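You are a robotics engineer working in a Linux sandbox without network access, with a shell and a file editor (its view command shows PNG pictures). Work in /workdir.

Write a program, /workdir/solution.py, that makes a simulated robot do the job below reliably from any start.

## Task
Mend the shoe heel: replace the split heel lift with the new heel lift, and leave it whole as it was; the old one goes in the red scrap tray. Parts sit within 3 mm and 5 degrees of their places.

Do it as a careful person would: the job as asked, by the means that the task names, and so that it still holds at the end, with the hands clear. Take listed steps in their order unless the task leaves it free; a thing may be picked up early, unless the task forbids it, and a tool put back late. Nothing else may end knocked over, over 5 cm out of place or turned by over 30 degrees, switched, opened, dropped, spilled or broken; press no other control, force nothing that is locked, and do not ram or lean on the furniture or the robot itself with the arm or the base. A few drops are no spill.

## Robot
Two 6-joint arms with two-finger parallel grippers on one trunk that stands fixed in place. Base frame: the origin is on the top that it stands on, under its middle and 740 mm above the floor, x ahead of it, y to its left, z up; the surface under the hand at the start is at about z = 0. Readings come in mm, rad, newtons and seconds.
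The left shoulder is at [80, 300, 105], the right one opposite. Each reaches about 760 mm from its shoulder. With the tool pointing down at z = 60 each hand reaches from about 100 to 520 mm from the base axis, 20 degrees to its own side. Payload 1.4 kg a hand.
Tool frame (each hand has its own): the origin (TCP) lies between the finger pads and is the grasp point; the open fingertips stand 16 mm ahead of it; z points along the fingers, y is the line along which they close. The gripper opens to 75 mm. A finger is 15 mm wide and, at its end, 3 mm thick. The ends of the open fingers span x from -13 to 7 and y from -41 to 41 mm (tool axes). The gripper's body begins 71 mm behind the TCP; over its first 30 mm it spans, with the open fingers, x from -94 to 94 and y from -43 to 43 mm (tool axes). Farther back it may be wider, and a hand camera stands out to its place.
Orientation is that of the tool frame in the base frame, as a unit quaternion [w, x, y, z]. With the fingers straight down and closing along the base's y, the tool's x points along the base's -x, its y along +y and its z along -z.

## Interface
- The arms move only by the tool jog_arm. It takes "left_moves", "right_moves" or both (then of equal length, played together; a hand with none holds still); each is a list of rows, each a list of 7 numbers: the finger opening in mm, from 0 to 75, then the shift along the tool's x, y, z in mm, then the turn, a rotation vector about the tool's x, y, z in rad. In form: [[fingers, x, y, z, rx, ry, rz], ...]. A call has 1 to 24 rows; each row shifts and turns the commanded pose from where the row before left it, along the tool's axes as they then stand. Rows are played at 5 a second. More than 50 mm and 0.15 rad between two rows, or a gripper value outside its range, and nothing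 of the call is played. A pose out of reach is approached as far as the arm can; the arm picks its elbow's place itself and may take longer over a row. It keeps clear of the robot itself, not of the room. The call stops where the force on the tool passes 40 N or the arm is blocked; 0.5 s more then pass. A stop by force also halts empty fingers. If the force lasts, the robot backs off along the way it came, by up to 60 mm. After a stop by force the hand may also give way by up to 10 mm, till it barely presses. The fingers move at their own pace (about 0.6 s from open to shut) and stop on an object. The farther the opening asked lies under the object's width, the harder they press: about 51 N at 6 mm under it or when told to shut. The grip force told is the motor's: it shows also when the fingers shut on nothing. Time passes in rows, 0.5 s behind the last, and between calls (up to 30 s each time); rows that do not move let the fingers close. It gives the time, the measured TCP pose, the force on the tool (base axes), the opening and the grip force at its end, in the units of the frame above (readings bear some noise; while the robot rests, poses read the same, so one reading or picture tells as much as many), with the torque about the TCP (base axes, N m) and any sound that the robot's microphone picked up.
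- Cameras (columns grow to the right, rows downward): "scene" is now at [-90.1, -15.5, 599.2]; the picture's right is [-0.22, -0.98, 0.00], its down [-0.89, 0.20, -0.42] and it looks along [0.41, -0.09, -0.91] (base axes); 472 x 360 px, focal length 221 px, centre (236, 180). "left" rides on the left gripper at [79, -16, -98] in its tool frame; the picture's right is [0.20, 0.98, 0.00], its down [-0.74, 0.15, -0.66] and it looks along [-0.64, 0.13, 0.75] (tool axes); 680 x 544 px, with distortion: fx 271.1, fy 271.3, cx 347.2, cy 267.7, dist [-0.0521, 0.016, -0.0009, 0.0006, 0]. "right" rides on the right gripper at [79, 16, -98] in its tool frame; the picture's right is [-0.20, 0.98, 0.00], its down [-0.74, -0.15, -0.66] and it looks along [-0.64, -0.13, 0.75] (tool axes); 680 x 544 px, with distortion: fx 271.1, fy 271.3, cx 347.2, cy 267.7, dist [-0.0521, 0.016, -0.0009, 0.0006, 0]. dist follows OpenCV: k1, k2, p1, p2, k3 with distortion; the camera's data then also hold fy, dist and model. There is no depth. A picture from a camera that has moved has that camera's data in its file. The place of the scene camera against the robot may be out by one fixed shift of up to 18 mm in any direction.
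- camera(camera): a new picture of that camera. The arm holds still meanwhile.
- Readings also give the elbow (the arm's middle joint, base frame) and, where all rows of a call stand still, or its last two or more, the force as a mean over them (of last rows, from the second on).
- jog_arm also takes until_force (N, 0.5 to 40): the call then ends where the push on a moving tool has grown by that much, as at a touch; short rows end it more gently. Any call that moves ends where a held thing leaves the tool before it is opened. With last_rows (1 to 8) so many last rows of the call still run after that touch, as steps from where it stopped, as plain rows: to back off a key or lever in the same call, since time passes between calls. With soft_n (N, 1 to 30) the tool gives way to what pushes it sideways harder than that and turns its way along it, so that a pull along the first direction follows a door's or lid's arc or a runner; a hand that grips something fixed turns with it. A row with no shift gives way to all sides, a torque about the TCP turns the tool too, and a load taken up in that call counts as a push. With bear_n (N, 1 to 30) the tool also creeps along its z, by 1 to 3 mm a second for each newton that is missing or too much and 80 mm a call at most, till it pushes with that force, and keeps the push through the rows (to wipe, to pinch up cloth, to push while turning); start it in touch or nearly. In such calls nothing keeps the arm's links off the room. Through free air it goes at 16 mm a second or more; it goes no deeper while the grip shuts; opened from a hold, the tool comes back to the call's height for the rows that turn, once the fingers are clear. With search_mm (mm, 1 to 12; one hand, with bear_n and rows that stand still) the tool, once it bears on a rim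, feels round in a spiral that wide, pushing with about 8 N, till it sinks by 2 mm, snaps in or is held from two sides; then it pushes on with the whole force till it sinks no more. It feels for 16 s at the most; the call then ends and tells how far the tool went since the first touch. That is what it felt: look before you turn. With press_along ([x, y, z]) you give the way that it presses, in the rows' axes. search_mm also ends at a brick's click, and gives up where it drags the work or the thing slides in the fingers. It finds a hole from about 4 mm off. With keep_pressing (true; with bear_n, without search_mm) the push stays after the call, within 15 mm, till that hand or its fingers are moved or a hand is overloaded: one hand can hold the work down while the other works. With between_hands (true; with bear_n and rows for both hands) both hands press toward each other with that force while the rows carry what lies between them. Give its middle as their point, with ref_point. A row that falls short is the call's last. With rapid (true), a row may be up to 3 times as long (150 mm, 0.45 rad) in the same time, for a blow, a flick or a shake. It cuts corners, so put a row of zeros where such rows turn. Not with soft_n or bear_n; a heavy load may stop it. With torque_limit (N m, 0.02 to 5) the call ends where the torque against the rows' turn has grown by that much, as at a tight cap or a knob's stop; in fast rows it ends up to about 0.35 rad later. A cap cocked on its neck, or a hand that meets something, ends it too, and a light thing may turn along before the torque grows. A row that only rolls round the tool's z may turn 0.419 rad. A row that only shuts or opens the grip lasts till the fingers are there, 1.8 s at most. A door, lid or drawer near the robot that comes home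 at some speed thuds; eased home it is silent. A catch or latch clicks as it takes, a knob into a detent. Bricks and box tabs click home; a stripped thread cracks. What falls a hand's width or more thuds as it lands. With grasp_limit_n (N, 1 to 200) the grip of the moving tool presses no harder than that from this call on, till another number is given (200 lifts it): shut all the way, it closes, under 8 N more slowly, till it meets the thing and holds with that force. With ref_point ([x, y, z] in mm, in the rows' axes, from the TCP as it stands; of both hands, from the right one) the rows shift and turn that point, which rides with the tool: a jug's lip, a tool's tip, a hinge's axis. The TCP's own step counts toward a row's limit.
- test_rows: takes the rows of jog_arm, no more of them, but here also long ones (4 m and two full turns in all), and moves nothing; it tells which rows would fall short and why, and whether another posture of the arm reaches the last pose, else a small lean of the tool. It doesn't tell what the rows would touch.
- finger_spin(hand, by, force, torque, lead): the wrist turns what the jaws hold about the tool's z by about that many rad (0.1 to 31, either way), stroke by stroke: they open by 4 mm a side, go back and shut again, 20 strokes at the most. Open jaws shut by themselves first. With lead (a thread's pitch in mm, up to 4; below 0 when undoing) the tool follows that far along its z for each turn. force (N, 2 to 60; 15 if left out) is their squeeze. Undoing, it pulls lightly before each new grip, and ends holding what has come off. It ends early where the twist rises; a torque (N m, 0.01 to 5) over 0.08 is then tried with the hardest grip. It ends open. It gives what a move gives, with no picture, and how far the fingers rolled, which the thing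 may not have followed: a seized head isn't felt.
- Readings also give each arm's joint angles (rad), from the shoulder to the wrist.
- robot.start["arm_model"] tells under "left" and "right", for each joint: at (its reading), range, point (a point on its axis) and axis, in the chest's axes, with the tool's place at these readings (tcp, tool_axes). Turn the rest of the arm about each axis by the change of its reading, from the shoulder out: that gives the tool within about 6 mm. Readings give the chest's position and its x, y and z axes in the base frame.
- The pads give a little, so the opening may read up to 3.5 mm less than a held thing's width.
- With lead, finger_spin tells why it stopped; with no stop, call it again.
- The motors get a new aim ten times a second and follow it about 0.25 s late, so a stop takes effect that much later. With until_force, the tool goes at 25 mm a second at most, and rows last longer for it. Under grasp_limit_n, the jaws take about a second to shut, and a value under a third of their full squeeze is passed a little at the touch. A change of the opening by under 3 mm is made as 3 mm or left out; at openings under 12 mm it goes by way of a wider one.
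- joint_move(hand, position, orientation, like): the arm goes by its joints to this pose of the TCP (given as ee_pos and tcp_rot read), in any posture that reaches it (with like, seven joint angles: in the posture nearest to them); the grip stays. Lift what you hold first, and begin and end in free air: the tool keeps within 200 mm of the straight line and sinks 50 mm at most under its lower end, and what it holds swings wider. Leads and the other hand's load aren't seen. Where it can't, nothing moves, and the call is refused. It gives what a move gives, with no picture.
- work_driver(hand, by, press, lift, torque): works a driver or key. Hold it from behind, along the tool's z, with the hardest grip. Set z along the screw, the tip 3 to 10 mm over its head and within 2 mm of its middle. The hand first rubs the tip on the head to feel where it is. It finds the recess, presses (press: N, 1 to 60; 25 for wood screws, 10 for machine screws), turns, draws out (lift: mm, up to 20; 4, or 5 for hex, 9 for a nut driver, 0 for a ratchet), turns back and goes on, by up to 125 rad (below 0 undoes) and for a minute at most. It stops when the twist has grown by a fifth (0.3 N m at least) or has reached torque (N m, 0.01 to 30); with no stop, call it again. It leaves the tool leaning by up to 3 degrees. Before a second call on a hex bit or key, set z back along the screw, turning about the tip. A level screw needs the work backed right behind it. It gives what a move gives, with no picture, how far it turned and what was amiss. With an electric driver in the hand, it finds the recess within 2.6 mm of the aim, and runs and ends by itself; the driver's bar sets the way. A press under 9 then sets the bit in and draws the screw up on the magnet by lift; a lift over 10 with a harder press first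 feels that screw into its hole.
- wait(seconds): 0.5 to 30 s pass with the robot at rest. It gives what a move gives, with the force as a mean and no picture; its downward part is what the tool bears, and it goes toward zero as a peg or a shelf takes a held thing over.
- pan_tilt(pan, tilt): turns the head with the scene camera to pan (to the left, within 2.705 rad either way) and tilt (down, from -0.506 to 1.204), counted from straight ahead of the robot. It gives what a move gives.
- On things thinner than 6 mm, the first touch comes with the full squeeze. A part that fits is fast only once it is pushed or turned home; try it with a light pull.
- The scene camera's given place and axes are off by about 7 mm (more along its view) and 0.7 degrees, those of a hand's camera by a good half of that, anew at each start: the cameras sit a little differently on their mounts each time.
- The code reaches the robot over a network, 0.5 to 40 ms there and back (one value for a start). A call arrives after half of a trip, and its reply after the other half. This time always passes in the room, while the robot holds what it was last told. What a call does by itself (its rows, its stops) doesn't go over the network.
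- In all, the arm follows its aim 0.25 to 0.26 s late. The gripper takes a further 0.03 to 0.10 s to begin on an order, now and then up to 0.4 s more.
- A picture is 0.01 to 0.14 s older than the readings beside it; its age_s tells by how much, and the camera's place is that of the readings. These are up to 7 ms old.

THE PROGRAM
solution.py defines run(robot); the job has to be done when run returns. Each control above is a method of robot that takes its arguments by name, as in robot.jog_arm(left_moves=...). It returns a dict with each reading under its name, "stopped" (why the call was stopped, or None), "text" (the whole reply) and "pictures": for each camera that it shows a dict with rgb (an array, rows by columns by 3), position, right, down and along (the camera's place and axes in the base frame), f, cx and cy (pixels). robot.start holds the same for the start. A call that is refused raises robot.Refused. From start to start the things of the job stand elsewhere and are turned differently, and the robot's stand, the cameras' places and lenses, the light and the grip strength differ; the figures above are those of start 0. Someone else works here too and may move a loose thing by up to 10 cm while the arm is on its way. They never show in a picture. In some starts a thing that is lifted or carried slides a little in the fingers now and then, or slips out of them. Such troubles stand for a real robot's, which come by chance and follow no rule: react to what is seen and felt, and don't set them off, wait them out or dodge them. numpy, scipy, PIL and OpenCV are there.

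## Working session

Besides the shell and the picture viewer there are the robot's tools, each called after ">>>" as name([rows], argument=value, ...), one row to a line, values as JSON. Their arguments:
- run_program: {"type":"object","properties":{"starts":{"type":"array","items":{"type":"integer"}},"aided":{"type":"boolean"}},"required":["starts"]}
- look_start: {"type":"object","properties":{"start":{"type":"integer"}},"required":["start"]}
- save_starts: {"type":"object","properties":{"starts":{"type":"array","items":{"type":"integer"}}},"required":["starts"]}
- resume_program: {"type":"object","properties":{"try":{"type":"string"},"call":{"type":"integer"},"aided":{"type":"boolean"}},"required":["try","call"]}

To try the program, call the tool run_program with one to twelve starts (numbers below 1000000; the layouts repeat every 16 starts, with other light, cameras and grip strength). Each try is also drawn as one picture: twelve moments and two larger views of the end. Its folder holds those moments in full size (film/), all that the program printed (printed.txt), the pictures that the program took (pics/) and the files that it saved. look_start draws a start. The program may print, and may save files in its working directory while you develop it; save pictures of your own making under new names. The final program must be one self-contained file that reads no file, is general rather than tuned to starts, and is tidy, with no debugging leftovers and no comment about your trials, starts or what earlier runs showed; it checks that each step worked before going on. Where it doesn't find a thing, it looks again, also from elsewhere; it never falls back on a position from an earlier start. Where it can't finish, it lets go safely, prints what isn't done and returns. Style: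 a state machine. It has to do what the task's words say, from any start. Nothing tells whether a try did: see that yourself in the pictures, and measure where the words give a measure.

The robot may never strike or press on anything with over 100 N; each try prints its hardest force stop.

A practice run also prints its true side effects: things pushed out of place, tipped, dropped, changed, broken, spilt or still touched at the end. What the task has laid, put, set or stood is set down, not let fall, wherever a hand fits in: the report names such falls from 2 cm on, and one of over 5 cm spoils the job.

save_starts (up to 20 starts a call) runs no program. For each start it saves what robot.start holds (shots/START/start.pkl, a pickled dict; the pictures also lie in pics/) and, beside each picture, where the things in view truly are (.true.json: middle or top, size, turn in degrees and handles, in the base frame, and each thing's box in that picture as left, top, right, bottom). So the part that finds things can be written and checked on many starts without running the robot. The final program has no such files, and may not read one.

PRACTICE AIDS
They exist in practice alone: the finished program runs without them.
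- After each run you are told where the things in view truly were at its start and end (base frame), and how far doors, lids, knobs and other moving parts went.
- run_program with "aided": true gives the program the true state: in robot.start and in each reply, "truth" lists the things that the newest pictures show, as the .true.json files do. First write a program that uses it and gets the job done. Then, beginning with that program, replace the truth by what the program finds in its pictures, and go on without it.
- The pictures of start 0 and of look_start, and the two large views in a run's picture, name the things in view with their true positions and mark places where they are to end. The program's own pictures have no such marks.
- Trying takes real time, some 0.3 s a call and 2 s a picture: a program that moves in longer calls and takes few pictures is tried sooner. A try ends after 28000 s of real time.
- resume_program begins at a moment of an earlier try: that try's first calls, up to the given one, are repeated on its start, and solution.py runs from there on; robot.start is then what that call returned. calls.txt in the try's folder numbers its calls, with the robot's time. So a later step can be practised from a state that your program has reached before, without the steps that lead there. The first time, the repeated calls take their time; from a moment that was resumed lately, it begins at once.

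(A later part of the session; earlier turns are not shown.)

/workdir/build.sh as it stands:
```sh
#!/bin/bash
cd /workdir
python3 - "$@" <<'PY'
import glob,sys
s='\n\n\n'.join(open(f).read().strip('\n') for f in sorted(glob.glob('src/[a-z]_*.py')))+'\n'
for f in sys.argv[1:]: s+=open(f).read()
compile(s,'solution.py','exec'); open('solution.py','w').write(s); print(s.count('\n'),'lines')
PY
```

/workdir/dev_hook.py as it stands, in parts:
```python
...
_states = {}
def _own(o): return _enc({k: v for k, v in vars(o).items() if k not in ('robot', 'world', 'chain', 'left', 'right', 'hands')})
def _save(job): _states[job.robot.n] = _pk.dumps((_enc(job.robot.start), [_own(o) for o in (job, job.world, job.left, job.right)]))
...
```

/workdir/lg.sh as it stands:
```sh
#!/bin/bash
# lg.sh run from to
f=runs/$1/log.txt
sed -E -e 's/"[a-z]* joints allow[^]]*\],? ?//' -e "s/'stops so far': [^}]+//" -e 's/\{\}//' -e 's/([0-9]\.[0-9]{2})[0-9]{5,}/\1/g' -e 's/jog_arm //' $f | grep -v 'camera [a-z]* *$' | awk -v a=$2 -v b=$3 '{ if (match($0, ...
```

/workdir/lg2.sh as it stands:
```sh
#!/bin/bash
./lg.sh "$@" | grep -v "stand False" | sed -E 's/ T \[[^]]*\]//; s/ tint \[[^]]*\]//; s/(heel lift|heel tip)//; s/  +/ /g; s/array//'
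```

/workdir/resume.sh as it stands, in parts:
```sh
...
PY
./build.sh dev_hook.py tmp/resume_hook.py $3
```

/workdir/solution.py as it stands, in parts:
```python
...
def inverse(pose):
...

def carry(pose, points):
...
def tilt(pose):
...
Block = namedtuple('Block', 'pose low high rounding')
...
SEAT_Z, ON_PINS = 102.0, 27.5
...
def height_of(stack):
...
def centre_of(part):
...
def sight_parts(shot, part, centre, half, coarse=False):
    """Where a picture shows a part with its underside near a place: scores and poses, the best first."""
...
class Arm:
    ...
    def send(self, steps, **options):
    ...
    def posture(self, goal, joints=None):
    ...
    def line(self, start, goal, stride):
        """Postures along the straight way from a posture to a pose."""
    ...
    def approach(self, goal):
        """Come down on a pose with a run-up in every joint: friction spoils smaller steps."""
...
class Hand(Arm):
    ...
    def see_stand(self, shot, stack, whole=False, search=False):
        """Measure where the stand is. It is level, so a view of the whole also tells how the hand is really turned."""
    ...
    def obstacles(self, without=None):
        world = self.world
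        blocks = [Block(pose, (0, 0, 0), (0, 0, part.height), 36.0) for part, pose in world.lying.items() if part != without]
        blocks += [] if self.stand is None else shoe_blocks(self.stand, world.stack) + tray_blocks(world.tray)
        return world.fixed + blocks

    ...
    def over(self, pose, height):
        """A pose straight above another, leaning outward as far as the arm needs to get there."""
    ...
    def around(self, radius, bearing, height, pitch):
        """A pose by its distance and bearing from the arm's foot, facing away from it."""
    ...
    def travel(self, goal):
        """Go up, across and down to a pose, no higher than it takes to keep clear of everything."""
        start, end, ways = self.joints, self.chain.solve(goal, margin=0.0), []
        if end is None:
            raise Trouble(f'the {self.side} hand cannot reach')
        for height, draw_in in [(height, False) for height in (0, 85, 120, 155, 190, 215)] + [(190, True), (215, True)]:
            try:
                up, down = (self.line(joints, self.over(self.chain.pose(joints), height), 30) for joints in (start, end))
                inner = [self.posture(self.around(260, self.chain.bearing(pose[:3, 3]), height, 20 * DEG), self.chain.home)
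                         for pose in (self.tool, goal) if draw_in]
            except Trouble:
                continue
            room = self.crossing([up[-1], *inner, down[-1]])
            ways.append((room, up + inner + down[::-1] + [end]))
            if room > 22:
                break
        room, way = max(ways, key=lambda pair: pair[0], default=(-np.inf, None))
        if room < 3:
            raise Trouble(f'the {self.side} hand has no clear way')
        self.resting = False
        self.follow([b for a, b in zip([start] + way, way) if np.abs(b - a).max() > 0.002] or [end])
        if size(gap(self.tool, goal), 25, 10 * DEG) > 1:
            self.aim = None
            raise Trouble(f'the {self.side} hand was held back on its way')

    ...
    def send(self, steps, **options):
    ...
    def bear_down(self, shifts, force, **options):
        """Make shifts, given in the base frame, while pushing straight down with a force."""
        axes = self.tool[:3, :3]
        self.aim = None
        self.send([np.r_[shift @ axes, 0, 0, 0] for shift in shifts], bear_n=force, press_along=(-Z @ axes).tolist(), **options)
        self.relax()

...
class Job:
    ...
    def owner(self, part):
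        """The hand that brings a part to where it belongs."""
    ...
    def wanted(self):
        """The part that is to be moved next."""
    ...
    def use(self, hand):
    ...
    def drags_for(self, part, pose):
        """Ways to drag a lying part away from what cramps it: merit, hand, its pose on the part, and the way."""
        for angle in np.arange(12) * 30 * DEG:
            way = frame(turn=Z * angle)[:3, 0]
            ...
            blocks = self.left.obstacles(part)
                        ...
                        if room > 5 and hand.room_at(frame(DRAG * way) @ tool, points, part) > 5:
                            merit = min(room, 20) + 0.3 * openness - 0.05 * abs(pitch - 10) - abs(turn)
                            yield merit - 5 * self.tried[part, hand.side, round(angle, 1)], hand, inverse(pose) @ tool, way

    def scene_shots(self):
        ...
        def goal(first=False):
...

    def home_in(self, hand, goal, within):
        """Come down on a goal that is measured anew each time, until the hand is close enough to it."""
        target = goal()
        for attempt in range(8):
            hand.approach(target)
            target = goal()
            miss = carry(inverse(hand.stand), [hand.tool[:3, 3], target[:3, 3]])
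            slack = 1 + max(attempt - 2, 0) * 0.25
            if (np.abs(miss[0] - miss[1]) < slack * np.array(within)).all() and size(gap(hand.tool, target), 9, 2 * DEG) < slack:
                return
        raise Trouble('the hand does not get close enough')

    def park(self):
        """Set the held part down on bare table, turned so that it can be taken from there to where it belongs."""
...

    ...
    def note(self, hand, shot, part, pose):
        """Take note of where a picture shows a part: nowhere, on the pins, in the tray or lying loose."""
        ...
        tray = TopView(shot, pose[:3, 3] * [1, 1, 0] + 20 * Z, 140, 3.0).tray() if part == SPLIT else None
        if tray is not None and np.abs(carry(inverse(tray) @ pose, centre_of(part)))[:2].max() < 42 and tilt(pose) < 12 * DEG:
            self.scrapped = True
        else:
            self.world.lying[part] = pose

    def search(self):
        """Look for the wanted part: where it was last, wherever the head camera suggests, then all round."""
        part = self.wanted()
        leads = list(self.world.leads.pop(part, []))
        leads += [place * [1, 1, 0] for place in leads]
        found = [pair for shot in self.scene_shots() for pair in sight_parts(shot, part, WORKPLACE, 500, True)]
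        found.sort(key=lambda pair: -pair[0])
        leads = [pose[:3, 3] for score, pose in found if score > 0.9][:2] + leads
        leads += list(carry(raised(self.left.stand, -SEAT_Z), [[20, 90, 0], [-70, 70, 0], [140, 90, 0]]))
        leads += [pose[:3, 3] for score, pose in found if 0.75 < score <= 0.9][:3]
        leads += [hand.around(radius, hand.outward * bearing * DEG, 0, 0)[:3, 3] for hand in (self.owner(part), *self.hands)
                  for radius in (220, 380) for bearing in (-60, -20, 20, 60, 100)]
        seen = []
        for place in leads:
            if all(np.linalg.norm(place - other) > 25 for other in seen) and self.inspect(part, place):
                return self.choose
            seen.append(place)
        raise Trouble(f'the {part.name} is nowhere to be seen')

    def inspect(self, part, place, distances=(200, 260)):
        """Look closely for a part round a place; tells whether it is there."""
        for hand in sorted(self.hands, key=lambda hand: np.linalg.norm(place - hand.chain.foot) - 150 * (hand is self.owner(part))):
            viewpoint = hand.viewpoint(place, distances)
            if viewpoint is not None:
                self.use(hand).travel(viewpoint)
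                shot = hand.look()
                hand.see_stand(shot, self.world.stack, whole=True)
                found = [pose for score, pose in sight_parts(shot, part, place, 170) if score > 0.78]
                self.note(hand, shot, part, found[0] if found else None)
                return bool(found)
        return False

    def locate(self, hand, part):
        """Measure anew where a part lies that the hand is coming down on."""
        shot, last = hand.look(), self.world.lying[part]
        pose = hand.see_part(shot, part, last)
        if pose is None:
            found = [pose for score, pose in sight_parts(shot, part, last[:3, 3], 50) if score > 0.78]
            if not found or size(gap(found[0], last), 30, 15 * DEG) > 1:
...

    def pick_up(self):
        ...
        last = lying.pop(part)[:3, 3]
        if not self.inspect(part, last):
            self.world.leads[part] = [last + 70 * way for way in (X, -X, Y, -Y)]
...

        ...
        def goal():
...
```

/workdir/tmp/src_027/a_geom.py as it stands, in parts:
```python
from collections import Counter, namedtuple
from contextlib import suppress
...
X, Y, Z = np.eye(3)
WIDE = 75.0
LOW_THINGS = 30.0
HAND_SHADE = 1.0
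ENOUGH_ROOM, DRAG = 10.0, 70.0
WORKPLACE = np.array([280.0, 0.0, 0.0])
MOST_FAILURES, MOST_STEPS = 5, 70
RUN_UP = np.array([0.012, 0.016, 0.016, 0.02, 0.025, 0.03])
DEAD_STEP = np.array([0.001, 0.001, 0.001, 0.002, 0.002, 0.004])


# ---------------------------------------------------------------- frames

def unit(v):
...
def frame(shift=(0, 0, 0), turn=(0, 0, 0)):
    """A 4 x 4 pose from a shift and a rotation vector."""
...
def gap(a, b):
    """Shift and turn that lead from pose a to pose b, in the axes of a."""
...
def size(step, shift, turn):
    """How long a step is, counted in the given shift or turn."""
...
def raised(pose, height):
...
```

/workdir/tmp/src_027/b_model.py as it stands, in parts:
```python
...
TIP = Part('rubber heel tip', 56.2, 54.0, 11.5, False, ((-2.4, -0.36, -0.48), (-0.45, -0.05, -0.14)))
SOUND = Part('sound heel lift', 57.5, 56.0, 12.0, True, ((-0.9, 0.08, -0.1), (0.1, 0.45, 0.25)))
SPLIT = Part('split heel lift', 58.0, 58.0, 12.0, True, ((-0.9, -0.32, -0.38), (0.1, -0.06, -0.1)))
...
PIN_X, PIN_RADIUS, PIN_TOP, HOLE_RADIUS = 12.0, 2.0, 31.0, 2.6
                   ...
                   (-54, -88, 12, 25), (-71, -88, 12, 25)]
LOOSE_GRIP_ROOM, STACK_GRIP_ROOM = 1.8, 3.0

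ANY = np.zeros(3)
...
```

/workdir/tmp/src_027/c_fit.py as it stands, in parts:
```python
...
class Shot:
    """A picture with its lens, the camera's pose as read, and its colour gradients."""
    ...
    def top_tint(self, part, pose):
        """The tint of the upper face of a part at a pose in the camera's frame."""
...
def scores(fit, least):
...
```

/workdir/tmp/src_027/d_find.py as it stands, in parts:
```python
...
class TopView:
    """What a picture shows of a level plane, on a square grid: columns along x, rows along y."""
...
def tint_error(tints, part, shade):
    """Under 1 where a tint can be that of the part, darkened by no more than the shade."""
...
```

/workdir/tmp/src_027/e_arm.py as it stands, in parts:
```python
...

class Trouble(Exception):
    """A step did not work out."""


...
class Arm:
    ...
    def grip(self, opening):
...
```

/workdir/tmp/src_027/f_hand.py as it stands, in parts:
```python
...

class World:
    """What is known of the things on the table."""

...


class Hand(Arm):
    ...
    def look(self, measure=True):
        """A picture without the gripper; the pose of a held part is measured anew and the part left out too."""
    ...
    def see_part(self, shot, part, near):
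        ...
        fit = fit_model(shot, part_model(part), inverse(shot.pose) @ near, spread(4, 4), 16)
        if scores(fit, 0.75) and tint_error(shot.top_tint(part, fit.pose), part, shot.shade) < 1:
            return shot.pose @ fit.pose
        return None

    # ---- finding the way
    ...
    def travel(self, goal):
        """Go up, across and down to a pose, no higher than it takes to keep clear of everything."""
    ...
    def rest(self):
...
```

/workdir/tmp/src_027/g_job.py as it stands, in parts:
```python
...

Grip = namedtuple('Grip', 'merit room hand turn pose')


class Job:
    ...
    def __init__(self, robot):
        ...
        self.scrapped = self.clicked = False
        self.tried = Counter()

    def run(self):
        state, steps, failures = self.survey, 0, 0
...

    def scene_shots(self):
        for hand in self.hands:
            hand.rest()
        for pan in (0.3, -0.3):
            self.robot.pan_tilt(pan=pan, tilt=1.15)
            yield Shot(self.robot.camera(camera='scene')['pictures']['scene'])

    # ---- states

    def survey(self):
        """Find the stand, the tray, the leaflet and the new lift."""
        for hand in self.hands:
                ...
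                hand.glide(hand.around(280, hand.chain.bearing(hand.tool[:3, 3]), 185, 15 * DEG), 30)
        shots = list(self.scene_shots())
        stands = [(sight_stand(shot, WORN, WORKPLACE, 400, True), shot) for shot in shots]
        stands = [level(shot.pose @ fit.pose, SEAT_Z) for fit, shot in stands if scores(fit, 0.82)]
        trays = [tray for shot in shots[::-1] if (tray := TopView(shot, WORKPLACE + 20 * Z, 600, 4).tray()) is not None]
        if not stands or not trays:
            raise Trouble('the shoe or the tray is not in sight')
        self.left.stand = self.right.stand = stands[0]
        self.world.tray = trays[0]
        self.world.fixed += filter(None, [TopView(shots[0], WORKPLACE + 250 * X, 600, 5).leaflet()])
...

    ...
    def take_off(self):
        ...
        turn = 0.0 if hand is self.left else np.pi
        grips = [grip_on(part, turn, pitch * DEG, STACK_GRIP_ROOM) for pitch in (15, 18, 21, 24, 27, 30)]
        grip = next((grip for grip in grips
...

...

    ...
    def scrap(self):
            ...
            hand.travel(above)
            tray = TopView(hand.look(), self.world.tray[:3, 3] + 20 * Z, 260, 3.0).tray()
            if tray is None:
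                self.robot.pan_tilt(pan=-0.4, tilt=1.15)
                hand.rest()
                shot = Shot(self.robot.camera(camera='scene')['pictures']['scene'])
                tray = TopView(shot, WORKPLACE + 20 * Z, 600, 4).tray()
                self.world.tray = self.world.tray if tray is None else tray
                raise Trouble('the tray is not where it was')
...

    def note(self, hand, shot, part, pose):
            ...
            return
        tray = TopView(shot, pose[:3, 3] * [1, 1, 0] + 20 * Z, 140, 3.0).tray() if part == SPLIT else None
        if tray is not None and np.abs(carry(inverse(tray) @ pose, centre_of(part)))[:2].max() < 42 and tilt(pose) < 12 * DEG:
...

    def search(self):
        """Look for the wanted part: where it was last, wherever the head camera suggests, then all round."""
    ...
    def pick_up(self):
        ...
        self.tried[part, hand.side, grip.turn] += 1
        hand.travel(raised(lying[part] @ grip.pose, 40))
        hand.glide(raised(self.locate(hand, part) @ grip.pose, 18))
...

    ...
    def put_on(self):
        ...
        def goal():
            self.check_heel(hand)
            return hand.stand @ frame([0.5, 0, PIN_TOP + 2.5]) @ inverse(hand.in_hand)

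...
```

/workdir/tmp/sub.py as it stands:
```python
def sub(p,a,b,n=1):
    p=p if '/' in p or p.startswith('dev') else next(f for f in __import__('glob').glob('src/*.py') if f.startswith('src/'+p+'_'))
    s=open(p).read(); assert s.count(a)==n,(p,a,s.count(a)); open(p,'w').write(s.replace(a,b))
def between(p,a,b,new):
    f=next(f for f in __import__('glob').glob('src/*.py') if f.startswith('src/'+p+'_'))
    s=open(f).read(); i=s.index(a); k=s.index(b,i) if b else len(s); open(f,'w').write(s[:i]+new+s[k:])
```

```bash
cd /workdir && cat > tmp/t.py <<'E'
import glob,re,numpy as np
np.set_printoptions(precision=1,suppress=True,linewidth=200)
rows=[]
for f in sorted(glob.glob('runs/02[67]*/log.txt')):
    st=None;seq=[]
    for l in open(f):
        if l.startswith('=='):
            if seq: 
                print(f[5:16],st,' | '.join(seq)); 
            st=l.split()[1:3]; seq=[]; last=None
        if st and st[0]=='put_on':
            m=re.search(r'held@stand \[([^]]*)\] \[([^]]*)\]',l)
            if m:
                v=np.array(m[1].split(),float); r=np.array(m[2].split(),float)
                if seq: seq.append(f'{v}')
                last=f'{v} {r}'
            if 'push (12, 1.5)' in l: seq.append(last)
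            if 'search' in l or 'felt' in l: seq.append('S')
E
python3 - < tmp/t.py
```

```text
026_start13 ['put_on', 'new'] [ 0.6  0.1 34. ] [-0.1  0.1  0. ] | [ 0.9  0.5 20.6] | [0.9 0.4 0.2]
026_start13 ['put_on', 'sound'] [ 1.2  0.8 32.9] [-0.  -0.2 -0.2] | [ 0.9  0.5 20.8] | [ 0.9  0.4 11.4]
026_start13 ['put_on', 'rubber'] [ 1.3  1.  34. ] [0.3 0.2 0. ] | [ 1.   0.2 24.1] | [ 0.9  0.2 24.3]
026_start3/ ['put_on', 'new'] [ 0.2 -0.7 33.6] [-0.1  0.1 -0.5] | [ 0.2 -0.5 19. ] | [ 0.8 -0.   0.1]
026_start3/ ['put_on', 'sound'] [ 1.6 -0.3 33.8] [ 0.  -0.4 -0.4] | [ 1.7 -0.1 21.1] | [ 1.6 -0.1 10.9]
026_start3/ ['put_on', 'rubber'] [ 1.1  0.4 32.6] [ 0.1 -0.1 -0.1] | [ 0.9  0.  24.3] | [ 0.9 -0.  24.8]
026_start4/ ['put_on', 'new'] [ 1.  -0.4 32.3] [-0.2  0.2 -0.3] | [ 0.9 -0.3 18.8] | [ 0.9 -0.1  0.1]
026_start4/ ['put_on', 'sound'] [ 0.1  0.3 32.8] [-0.1  0.1 -0. ] | [ 0.6  1.3 22.5] | [ 0.7  1.1 11.1]
026_start4/ ['put_on', 'rubber'] [ 1.  -0.2 33.1] [-0.   0.1  0.1] | [ 1.6  0.2 23.8] | [ 1.8  0.5 23.7]
026_start8/ ['put_on', 'new'] [ 1.2 -0.4 33.4] [ 0.1 -0.2 -0.4] | [ 1.  -0.5 20.4] | [ 1.  -0.3 -0.1]
026_start8/ ['put_on', 'sound'] [ 0.4 -0.1 32.7] [ 0.3 -0.1 -0.1] | [ 1.4  1.2 21.3] | [ 1.2 -0.1 11.2]
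026_start8/ ['put_on', 'rubber'] [ 1.2  0.3 32.8] [ 0.1 -0.3 -0. ] | [ 1.8  0.9 23.4] | [ 1.8  0.9 23.6]
027_start16 ['put_on', 'new'] [ 0.9  0.3 34.8] [-0.2 -0.   0.1] | [ 0.7  0.1 21.1] | [ 1.   0.3 -0.1]
027_start16 ['put_on', 'sound'] [ 0.1 -0.2 34.8] [ 0.1 -0.  -0.1] | [ 0.3 -0.1 21.2] | [ 0.4 -0.1 11.1]
027_start16 ['put_on', 'rubber'] [ 0.1 -0.4 32.2] [-0.1  0.5 -0.3] | [ 1.4  0.5 23.4] | [ 1.5  0.6 23.5]
027_start17 ['put_on', 'new'] [ 1.3 -0.1 33.3] [ 0.1 -0.2 -0.4] | [ 0.8 -0.4 20.1] | [ 0.9 -0.4  0. ]
027_start17 ['put_on', 'sound'] [ 1.1  1.1 34. ] [ 0.3 -0.   0.1] | [ 0.9  0.9 20.9] | [ 1.3  0.6 10.9]
027_start17 ['put_on', 'rubber'] [ 1.9 -0.5 33. ] [ 0.2 -1.4 -0.4] | [ 1.7  0.4 23.8] | [ 1.9  0.6 24.1]
027_start18 ['put_on', 'new'] [ 1.1  0.2 35. ] [-0.1  0.2 -0.8] | [ 0.6 -0.1 21.3] | [ 0.7 -0.1  0.4]
027_start18 ['put_on', 'sound'] [ 0.3  0.3 33.2] [-0.3  0.  -0.2] | [ 0.6  0.5 19. ] | [ 1.5  0.4 11. ]
027_start18 ['put_on', 'rubber'] [ 0.4  0.1 33.5] [-0.1  0.2 -0.1] | [ 1.   0.6 24.7] | [ 1.2  0.8 25.1]
027_start21 ['put_on', 'new'] [ 1.  -0.1 33.6] [-0.4  0.9 -0.2] | [ 2.3  0.2 30.2] | [ 2.5  2.5 31.5]
027_start21 ['put_on', 'new'] [ 0.8 -0.8 33.2] [-0.1  0.4 -0.2] | [ 0.7 -0.6 19.9] | [ 1.  -0.4  0.1]
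027_start21 ['put_on', 'sound'] [-0.1  0.3 34.6] [ 0.4 -0.4  0.2] | [ 0.8  0.6 20.9] | [ 0.8  0.6 11.2]
027_start21 ['put_on', 'rubber'] [ 0.2  0.1 34.7] [-0.4  1.4 -0.3] | [ 0.6  0.3 25.1] | [ 0.8  0.4 24.9]
027_start22 ['put_on', 'new'] [ 0.8  0.9 33.2] [ 0.  -0.2 -0.2] | [ 0.2  0.3 21. ] | [-0.3  0.2  0.9]
027_start22 ['put_on', 'sound'] [ 1.3  0.5 33.5] [0.2 0.1 0.4] | [ 0.6  0.1 19.1] | [ 0.9  0.1 12.4]
027_start22 ['put_on', 'rubber'] [ 0.8  0.4 33.9] [-0.1  0.  -0.1] | [ 1.5 -0.  24.7] | [ 1.6 -0.  24.8]
027_start23 ['put_on', 'new'] [-0.1 -0.7 32.5] [-0.3  0.1  0.1] | [ 0.2 -0.5 19.1] | [ 0.1 -0.4  0.5]
027_start23 ['put_on', 'sound'] [ 0.   1.1 32.1] [0.1 0.1 0.2] | [ 0.9  0.9 18. ] | [ 1.1  0.9 11.3]
027_start23 ['put_on', 'rubber'] [-0.5 -0.8 32.9] [0.2 0.7 0.4] | [-0.9 -1.  29.1] | [ 1.1  0.3 23.6] | [ 1.3  0.3 23.5]
027_start25 ['put_on', 'new'] [ 0.8  1.2 33. ] [0.  0.2 0.3] | [ 0.1  0.5 19.5] | [0.3 0.3 0.3]
027_start25 ['put_on', 'sound'] [-0.1  0.4 32.7] [-0.6  0.2 -0.5] | [ 0.6  0.8 18.8] | [ 0.8  0.7 11.3]
027_start25 ['put_on', 'rubber'] [ 0.   0.5 32.5] [0.1 0.3 0.3] | [ 1.1  0.5 24. ] | [ 1.1  0.4 24.2]
027_start26 ['put_on', 'new'] [ 0.4 -0.  33.5] [-0.   0.2 -0.1] | [ 0.6  0.2 20.5] | [ 0.2 -0.2  0.5]
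027_start26 ['put_on', 'sound'] [ 1.3  0.5 33.6] [-0.1 -0.2 -0. ] | [ 1.   0.3 19. ] | [ 1.5  0.4 11.3]
027_start26 ['put_on', 'rubber'] [ 0.9  0.2 33.8] [-0.1 -0.2 -0.2] | [ 1.7  0.4 23.2] | [ 1.8  0.4 23.3]
027_start27 ['put_on', 'new'] [ 0.9  0.6 32.8] [ 0.2  0.1 -0.2] | [ 0.7  0.4 19.8] | [ 1.2  0.  -0.6]
027_start27 ['put_on', 'sound'] [-0.6  0.4 33. ] [ 0.1 -0.3 -0. ] | [ 0.7  0.7 24.3] | [ 1.   0.7 12. ]
027_start27 ['put_on', 'rubber'] [ 1.   1.  33.5] [0.1 0.1 0.5] | [ 1.2  0.5 23.5] | [ 0.9  0.1 23.9]
027_start28 ['put_on', 'new'] [ 0.4  0.1 32.7] [-0.5 -0.1 -0.2] | [ 0.8  0.2 18.5] | [ 1.1  0.3 -0.1]
027_start28 ['put_on', 'sound'] [ 0.3  0.4 32.8] [-0.3  0.   0.3] | [ 0.5  0.5 18.7] | [ 0.3  0.2 11.3]
027_start28 ['put_on', 'rubber'] [ 0.2  1.  33.9] [ 0.2  0.5 -0.3] | [ 1.   0.3 24.1] | [ 1.   0.3 24. ]
027_start30 ['put_on', 'new'] [ 0.   0.1 35.2] [ 0.4 -0.  -0.5] | [ 0.1  0.2 22.8] | [0.3 0.5 0.2]
027_start30 ['put_on', 'sound'] [-0.4  0.6 33.2] [-0.1  0.2  0. ] | [-1.  -0.2 29.2] | [ 0.9  0.5 11.5] | [ 0.9  0.5 11.6]
027_start30 ['put_on', 'rubber'] [ 0.7  0.3 32.7] [ 0.7 -0.1  0.6] | [ 0.7  0.2 24.3] | [ 0.7  0.2 24.4]
027_start31 ['put_on', 'new'] [ 0.9 -0.7 33.4] [ 0.2 -0.6  0.1] | [ 1.1 -0.4 19.7] | [ 1.  -0.2  0.4]
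027_start31 ['put_on', 'sound'] [ 0.9  0.3 32.9] [-0.1  0.4 -0.5] | [ 0.9  0.2 20.2] | [ 0.6 -0.3 12. ]
027_start31 ['put_on', 'rubber'] [ 0.6 -0.4 32.1] [ 0.1 -0.   0.1] | [ 1.2  0.3 24.5] | [ 1.3  0.5 24.8]
```

```bash
cd /workdir && ./lg2.sh 027_start28 128 162
```

```text
 #128 195.1 right 3 [341.2, -96.0, 19.9] F [0.49, -0.73, 3.11] g 56.9 56.1 
 #129 196.5 right 3 [344.5, -94.8, 20.7] F [0.38, -0.52, 1.05] g 75.0 0.0 
 #130 198.0 right 5 [344.5, -95.2, 55.7] F [-0.06, -0.38, -1.2] g 75.0 0.1 
== pick_up new t=198.0 #130
 #131 203.6 right 24 [-8.5, -577.8, 189.0] F [0.8, -0.2, -1.7] g 75.0 0.0 
 #132 204.5 right 2 [-8.4, -577.5, 190.3] F [-0.38, -0.59, -1.16] g 75.0 0.0 
 #133 210.1 left 24 [206.2, 107.2, 184.5] F [-0.5, 2.0, 0.6] g 75.0 0.0 
 #134 213.4 left 14 [338.7, -60.2, 79.7] F [0.02, -0.63, 1.31] g 75.0 0.0 
 inspect new [ 338. -100.6 -1.1] True 0.95/81 0.53/82 0.33/68 0.21/82 [357.5 -34.1 0.9]
 grips left [(26.0, 29, 0, 15), (25.5, 26, 0, 20), (25.0, 23, 0, 25), (24.5, 21, 0, 30)]
 grips right [(14.0, 30, 180, 15), (13.5, 33, 180, 20), (13.5, 28, 180, 10), (13.0, 35, 180, 25)]
 #136 216.0 left 7 [337.1, -26.6, 40.1] F [2.16, -2.54, 0.74] g 75.0 0.0 
 part new 0.90/80 (([357.8, -33.5, 2.1]), -89, 1, [-0.46, 0.0, 0.03])
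 #138 217.4 left 4 [341.0, -25.7, 30.6] F [2.25, -2.76, 1.54] g 75.0 0.0 
 part new 0.87/75 (([360.4, -34.3, 3. ]), -89, 1, [-0.34, 0.00, 0.05])
 #140 218.9 left 4 [347.0, -25.1, 17.8] F [-0.35, 0.17, 3.57] g 75.0 0.0 
 approach err [-4. 1.3 -2.7]
 part new 0.94/73 (([363.5, -36.5, 5.3]), -91, 9, [-0.74, 0.01, 0.07])
 #142 220.7 left 6 [359.4, -30.0, 22.9] F [-1.76, 1.17, 6.85] g 74.8 0.0 
 approach err [ 2.4 -1.5 -0.7]
 part new 0.93/83 (([364.4, -36.1, 0.4]), -91, 1, [-0.49, -0.0, 0.05])
 #144 222.4 left 5 [350.3, -25.7, 18.0] F [0.2, -1.22, 8.63] g 74.8 0.2 
 approach err [-4.9 2.5 0.4]
 part new 0.87/76 (([365.1, -36. , 0.6]), -90, 1, [-0.31, 0.01, 0.07])
 #146 224.2 left 6 [349.9, -24.8, 17.2] F [-0.86, -0.73, 9.43] g 74.8 0.0 
 approach err [-6.1 2.7 -0.7]
 part new 0.88/74 (([364.6, -36.3, 0.7]), -90, 1, [-0.55, 0.01, 0.07])
 #148 226.1 left 6 [350.2, -24.7, 17.3] F [-2.23, -0.05, 10.2] g 74.8 0.0 
 !! Trouble('the left hand met something') 
== recover new t=226.1 #148
 #149 226.8 joint_move left 0 [350.4, -24.7, 18.1] F [-2.4, 1.4, 1.5] g 75.0 0.0 
 #150 228.1 left 3 [351.1, -23.8, 18.2] F [-1.75, 1.12, 0.24] g 75.0 0.1 
 #151 229.9 left 6 [352.4, -21.4, 57.9] F [-0.25, -0.31, -1.3] g 75.0 0.0 
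== pick_up new t=229.9 #151
 #152 232.7 left 11 [353.2, 10.1, 89.9] F [2.47, -2.76, 0.84] g 75.0 0.1 
 inspect new [364.6 -36.3 0.7] True 0.97/89 0.26/81 0.35/78 0.42/80 [365.7 -35. 0.6]
 grips left [(21.0, 25, 0, 15), (20.5, 21, 0, 20), (20.0, 17, 0, 25), (19.1, 14, 0, 30)]
 grips right [(14.0, 23, 180, 15), (13.5, 25, 180, 20), (13.5, 20, 180, 10), (13.0, 28, 180, 25)]
 #154 236.0 left 11 [360.2, -24.0, 63.9] F [2.49, -2.36, 0.72] g 75.0 0.1 
 part new 0.91/82 (([363.2, -37.4, 1.1]), -91, 1, [-0.40, -0.02, -0.00])
 #156 237.6 left 5 [358.0, -25.0, 34.6] F [-0.03, 0.5, 0.81] g 75.0 0.0 
 part new 0.90/82 (([362.7, -38.4, 1.1]), -91, 1, [-0.38, -0.00, 0.02])
 #158 239.3 left 5 [354.8, -28.8, 17.4] F [-1.32, -0.22, 5.87] g 74.8 0.1 
 approach err [ 1. 1.2 -1.2]
 part new 0.88/79 (([364.4, -36.4, 0.2]), -91, 1, [-0.61, 0.00, 0.05])
 #160 240.8 left 3 [356.6, -29.7, 17.2] F [-1.1, -0.12, 5.13] g 57.1 56.7 
 #161 242.5 left 6 [356.1, -28.2, 54.1] F [-0.04, -0.16, -1.89] g 57.1 56.4 
 held new 0.91/83 tips [ 7.2 -0.6 3.4] rot [ -0.2 -15.8 -0.1]
== put_on new t=242.5 #162
```

```bash
cd /workdir && cat > tmp/t.py <<'E'
exec(open('tmp/sub.py').read())
between('a','from collections','# ---------------------------------------------------------------- frames','''"""Mend a shoe heel: swap its split lift for the new one and put the rest of the heel back.

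The rubber tip and the sound lift are drawn off the pins and parked, the split lift goes in the red tray,
and the new lift, the sound lift and the tip go back on; the tip is pressed until it clicks.
Things are found by fitting their outlines to pictures. Lengths are in millimetres, angles in radians.
"""
from collections import Counter, namedtuple
from contextlib import suppress
from itertools import cycle

import cv2
import numpy as np
from scipy.spatial.transform import Rotation

DEG = np.pi / 180
X, Y, Z = np.eye(3)


''')
sub('b','''LOOSE_GRIP_ROOM, STACK_GRIP_ROOM = 1.8, 3.0
''','''WIDE = 75.0
# How far above a part's underside the fingertips grip it: on the table, and on the heel.
LOOSE_GRIP_ROOM, STACK_GRIP_ROOM = 1.8, {TIP: 3.0, SOUND: 3.0, SPLIT: 4.5}
''')
sub('g','pitch * DEG, STACK_GRIP_ROOM)','pitch * DEG, STACK_GRIP_ROOM[part])')
sub('e','''class Trouble(Exception):''','''# For each joint: a run that gets it moving against its friction, and a step too small to be worth making.
RUN_UP = np.array([0.012, 0.016, 0.016, 0.02, 0.025, 0.03])
DEAD_STEP = np.array([0.001, 0.001, 0.001, 0.002, 0.002, 0.004])


class Trouble(Exception):''')
sub('f','''class World:''','''LOW_THINGS = 30.0  # height of what may lie anywhere on the table
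HAND_SHADE = 1.0  # how much the hand's shadow may darken a tint


class World:''')
sub('g',"""Grip = namedtuple('Grip', 'merit room hand turn pose')
""","""WORKPLACE = np.array([280.0, 0.0, 0.0])
HEAD_VIEWS = [((0.3, 1.15), (-0.3, 1.15)), ((0.45, 1.05), (-0.1, 1.05)), ((0.15, 1.2), (-0.55, 1.1))]
ENOUGH_ROOM, DRAG = 10.0, 70.0
OVER_PINS = frame([0.8, 0.3, PIN_TOP + 2.5])
MOST_FAILURES, MOST_STEPS = 15, 120

Grip = namedtuple('Grip', 'merit room hand turn pose')
""")
sub('g','hand.stand @ frame([0.5, 0, PIN_TOP + 2.5]) @','hand.stand @ OVER_PINS @')
sub('g','''        self.tried = Counter()
''','''        self.tried = Counter()
        self.head_views = cycle(HEAD_VIEWS)
''')
between('g','    def scene_shots','    # ---- states','''    def scene_shots(self):
        """Head pictures of the left and the right side with the arms out of the way, each time from another angle."""
        for hand in self.hands:
            hand.rest()
        shots = []
        for pan, dip in next(self.head_views):
            self.robot.pan_tilt(pan=pan, tilt=dip)
            shots.append(Shot(self.robot.camera(camera='scene')['pictures']['scene']))
        return shots

''')
sub('g','shots = list(self.scene_shots())','shots = self.scene_shots()')
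sub('g','''        trays = [tray for shot in shots[::-1] if (tray := TopView(shot, WORKPLACE + 20 * Z, 600, 4).tray()) is not None]
        if not stands or not trays:
''','''        tray = sight_tray(shots[::-1], WORKPLACE, 600)
        if not stands or tray is None:
''')
sub('g','self.world.tray = trays[0]','self.world.tray = tray')
sub('g','''            tray = TopView(hand.look(), self.world.tray[:3, 3] + 20 * Z, 260, 3.0).tray()
            if tray is None:
                self.robot.pan_tilt(pan=-0.4, tilt=1.15)
                hand.rest()
                shot = Shot(self.robot.camera(camera='scene')['pictures']['scene'])
                tray = TopView(shot, WORKPLACE + 20 * Z, 600, 4).tray()
''','''            tray = sight_tray([hand.look()], self.world.tray[:3, 3], 260)
            if tray is None:
                tray = sight_tray(self.scene_shots()[::-1], WORKPLACE, 600)
''')
sub('g',"TopView(shot, pose[:3, 3] * [1, 1, 0] + 20 * Z, 140, 3.0).tray() if","sight_tray([shot], pose[:3, 3], 140) if")
open('src/d_find.py','a').write('''

def sight_tray(shots, centre, half):
    """The tray's pose from the first picture that shows it round a place, or None."""
    trays = (TopView(shot, [*centre[:2], 20.0], half, max(half / 150, 3.0)).tray() for shot in shots)
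    return next((tray for tray in trays if tray is not None), None)
''')
sub('g','hand.travel(raised(lying[part] @ grip.pose, 40))','hand.travel(raised(lying[part] @ grip.pose, 48))')
sub('f','''        if scores(fit, 0.75) and tint_error(shot.top_tint(part, fit.pose), part, shot.shade) < 1:
            return shot.pose @ fit.pose
        return None
''','''        if not scores(fit, 0.65) or tint_error(shot.top_tint(part, fit.pose), part, shot.shade) > 1:
            return None
        pose = shot.pose @ fit.pose
        return pose if fit.score > 0.75 or size(gap(near, pose), 5, 5 * DEG) < 1 else None
''')
sub('dev_hook.py',"('robot', 'world', 'chain', 'left', 'right', 'hands')","('robot', 'world', 'chain', 'left', 'right', 'hands', 'head_views')")
E
python3 - < tmp/t.py; tail -c 600 src/d_find.py; ./build.sh dev_hook.py; awk 'length>120{print FILENAME":"FNR": "length}' src/*.py
```

```text
 tries = (spread([6, 6, 10], [1, 1, 8]), 6, 3) if coarse else (spread(7, 4), 24, 24)
    return best_of(fit_model(shot, stand_model(stack), inverse(shot.pose) @ raised(guess, top.height - height),
                             sigma, reach, tries) for guess in view.likely_parts(top, 5 if coarse else 2))


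def sight_tray(shots, centre, half):
    """The tray's pose from the first picture that shows it round a place, or None."""
    trays = (TopView(shot, [*centre[:2], 20.0], half, max(half / 150, 3.0)).tray() for shot in shots)
    return next((tray for tray in trays if tray is not None), None)
1603 lines
src/f_hand.py:98: 125
src/f_hand.py:141: 121
src/f_hand.py:142: 123
src/f_hand.py:211: 128
src/g_job.py:114: 123
src/g_job.py:211: 129
src/g_job.py:268: 126
src/g_job.py:283: 124
src/g_job.py:294: 132
```

```bash
cd /workdir && cat > tmp/t.py <<'E'
exec(open('tmp/sub.py').read())
between('g','    def search','    def locate','''    def search(self):
        """Look for the wanted part: where the head camera suggests, where it was last, by the shoe, then all round."""
        part, stand = self.wanted(), self.left.stand
        found = [pair for shot in self.scene_shots() for pair in sight_parts(shot, part, WORKPLACE, 500, True)]
        found.sort(key=lambda pair: -pair[0])
        clear = [pose[:3, 3] for score, pose in found if score > 0.9][:2]
        vague = [pose[:3, 3] for score, pose in found if 0.75 < score <= 0.9][:3]
        last = [place * share for place in self.world.leads.pop(part, []) for share in (1, X + Y)]
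        beside = carry(raised(stand, -SEAT_Z), [[20, 90, 0], [-70, 70, 0], [140, 90, 0], [20, -90, 0]])
        upon = carry(stand, [[0, 0, height_of(self.world.stack)], [0, 0, PIN_TOP], [140, 0, 30]])
        round_about = [hand.around(radius, hand.outward * bearing * DEG, 0, 0)[:3, 3]
                       for hand in sorted(self.hands, key=lambda hand: hand is not self.owner(part))
                       for radius in (220, 380) for bearing in (-60, -20, 20, 60, 100)]
        seen = []
        for places, distances in ((clear + last + [*beside, *vague, *upon], CLOSE_VIEW), (round_about, WIDE_VIEW)):
            for place in places:
                if all(np.linalg.norm(place - other) > 25 for other in seen) and self.inspect(part, place, distances):
                    return self.choose
                seen.append(place)
        raise Trouble(f'the {part.name} is nowhere to be seen')

    def inspect(self, part, place, distances):
        """Look for a part round a place with the handier camera; tells whether it is there."""
        def detour(hand):
            return np.linalg.norm(place - hand.chain.foot) - 150 * (hand is self.owner(part))

        for hand in sorted(self.hands, key=detour):
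            viewpoint = hand.viewpoint(place, distances)
            if viewpoint is not None:
                self.use(hand).travel(viewpoint)
                shot = hand.look()
                hand.see_stand(shot, self.world.stack, whole=True)
                found = [pose for score, pose in sight_parts(shot, part, place, 170) if score > 0.78]
                self.note(hand, shot, part, found[0] if found else None)
                return bool(found)
        return False

''')
sub('g','if not self.inspect(part, last):','if not self.inspect(part, last, CLOSE_VIEW):')
sub('g','ENOUGH_ROOM, DRAG = 10.0, 70.0\n','CLOSE_VIEW, WIDE_VIEW = (200, 260), (270, 230)  # distances of a hand camera from what it looks at\nENOUGH_ROOM, DRAG = 10.0, 70.0\n')
sub('g','''                            merit = min(room, 20) + 0.3 * openness - 0.05 * abs(pitch - 10) - abs(turn)
                            yield merit - 5 * self.tried[part, hand.side, round(angle, 1)], hand, inverse(pose) @ tool, way
''','''                            merit = min(room, 20) + 0.3 * openness - 0.05 * abs(pitch - 10) - abs(turn)
                            yield merit, hand, inverse(pose) @ tool, way
''')
between('g','    def home_in','    def park','''    def home_in(self, hand, goal, within):
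        """Come down on a goal that is measured anew each time, until the hand is close enough to it."""
        target = goal()
        for attempt in range(8):
            hand.approach(target)
            target = goal()
            miss = np.abs((hand.tool - target)[:3, 3] @ hand.stand[:3, :3]) / within
            if max(*miss, size(gap(hand.tool, target), 9, 2 * DEG)) < 1 + max(attempt - 2, 0) * 0.25:
                return
        raise Trouble('the hand does not get close enough')

''')
sub('g','''        if tray is not None and np.abs(carry(inverse(tray) @ pose, centre_of(part)))[:2].max() < 42 and tilt(pose) < 12 * DEG:
            self.scrapped = True
''','''        off_centre = np.inf if tray is None else np.abs(carry(inverse(tray) @ pose, centre_of(part)))[:2].max()
        if off_centre < 42 and tilt(pose) < 12 * DEG:
            self.scrapped = True
''')
sub('f','''        blocks = [Block(pose, (0, 0, 0), (0, 0, part.height), 36.0) for part, pose in world.lying.items() if part != without]
''','''        blocks = [Block(pose, (0, 0, 0), (0, 0, part.height), 36.0)
                  for part, pose in world.lying.items() if part != without]
''')
sub('f','''        for height, draw_in in [(height, False) for height in (0, 85, 120, 155, 190, 215)] + [(190, True), (215, True)]:
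            try:
                up, down = (self.line(joints, self.over(self.chain.pose(joints), height), 30) for joints in (start, end))
                inner = [self.posture(self.around(260, self.chain.bearing(pose[:3, 3]), height, 20 * DEG), self.chain.home)
                         for pose in (self.tool, goal) if draw_in]
''','''        bearings = [self.chain.bearing(pose[:3, 3]) for pose in (self.tool, goal)]
        for height, draw_in in [(height, False) for height in (0, 85, 120, 155, 190, 215)] + [(190, True), (215, True)]:
            try:
                up = self.line(start, self.over(self.tool, height), 30)
                down = self.line(end, self.over(goal, height), 30)
                inner = [self.posture(self.around(260, bearing, height, 20 * DEG), self.chain.home)
                         for bearing in bearings if draw_in]
''')
sub('f','''        self.send([np.r_[shift @ axes, 0, 0, 0] for shift in shifts], bear_n=force, press_along=(-Z @ axes).tolist(), **options)
''','''        steps = [np.r_[shift @ axes, 0, 0, 0] for shift in shifts]
        self.send(steps, bear_n=force, press_along=(-Z @ axes).tolist(), **options)
''')
E
python3 - < tmp/t.py; ./build.sh dev_hook.py; awk 'length>120{print FILENAME":"FNR": "length}' src/*.py; python3 -m pyflakes solution.py 2>&1 | head
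```

```text
1613 lines
python3.13: No module named pyflakes
```

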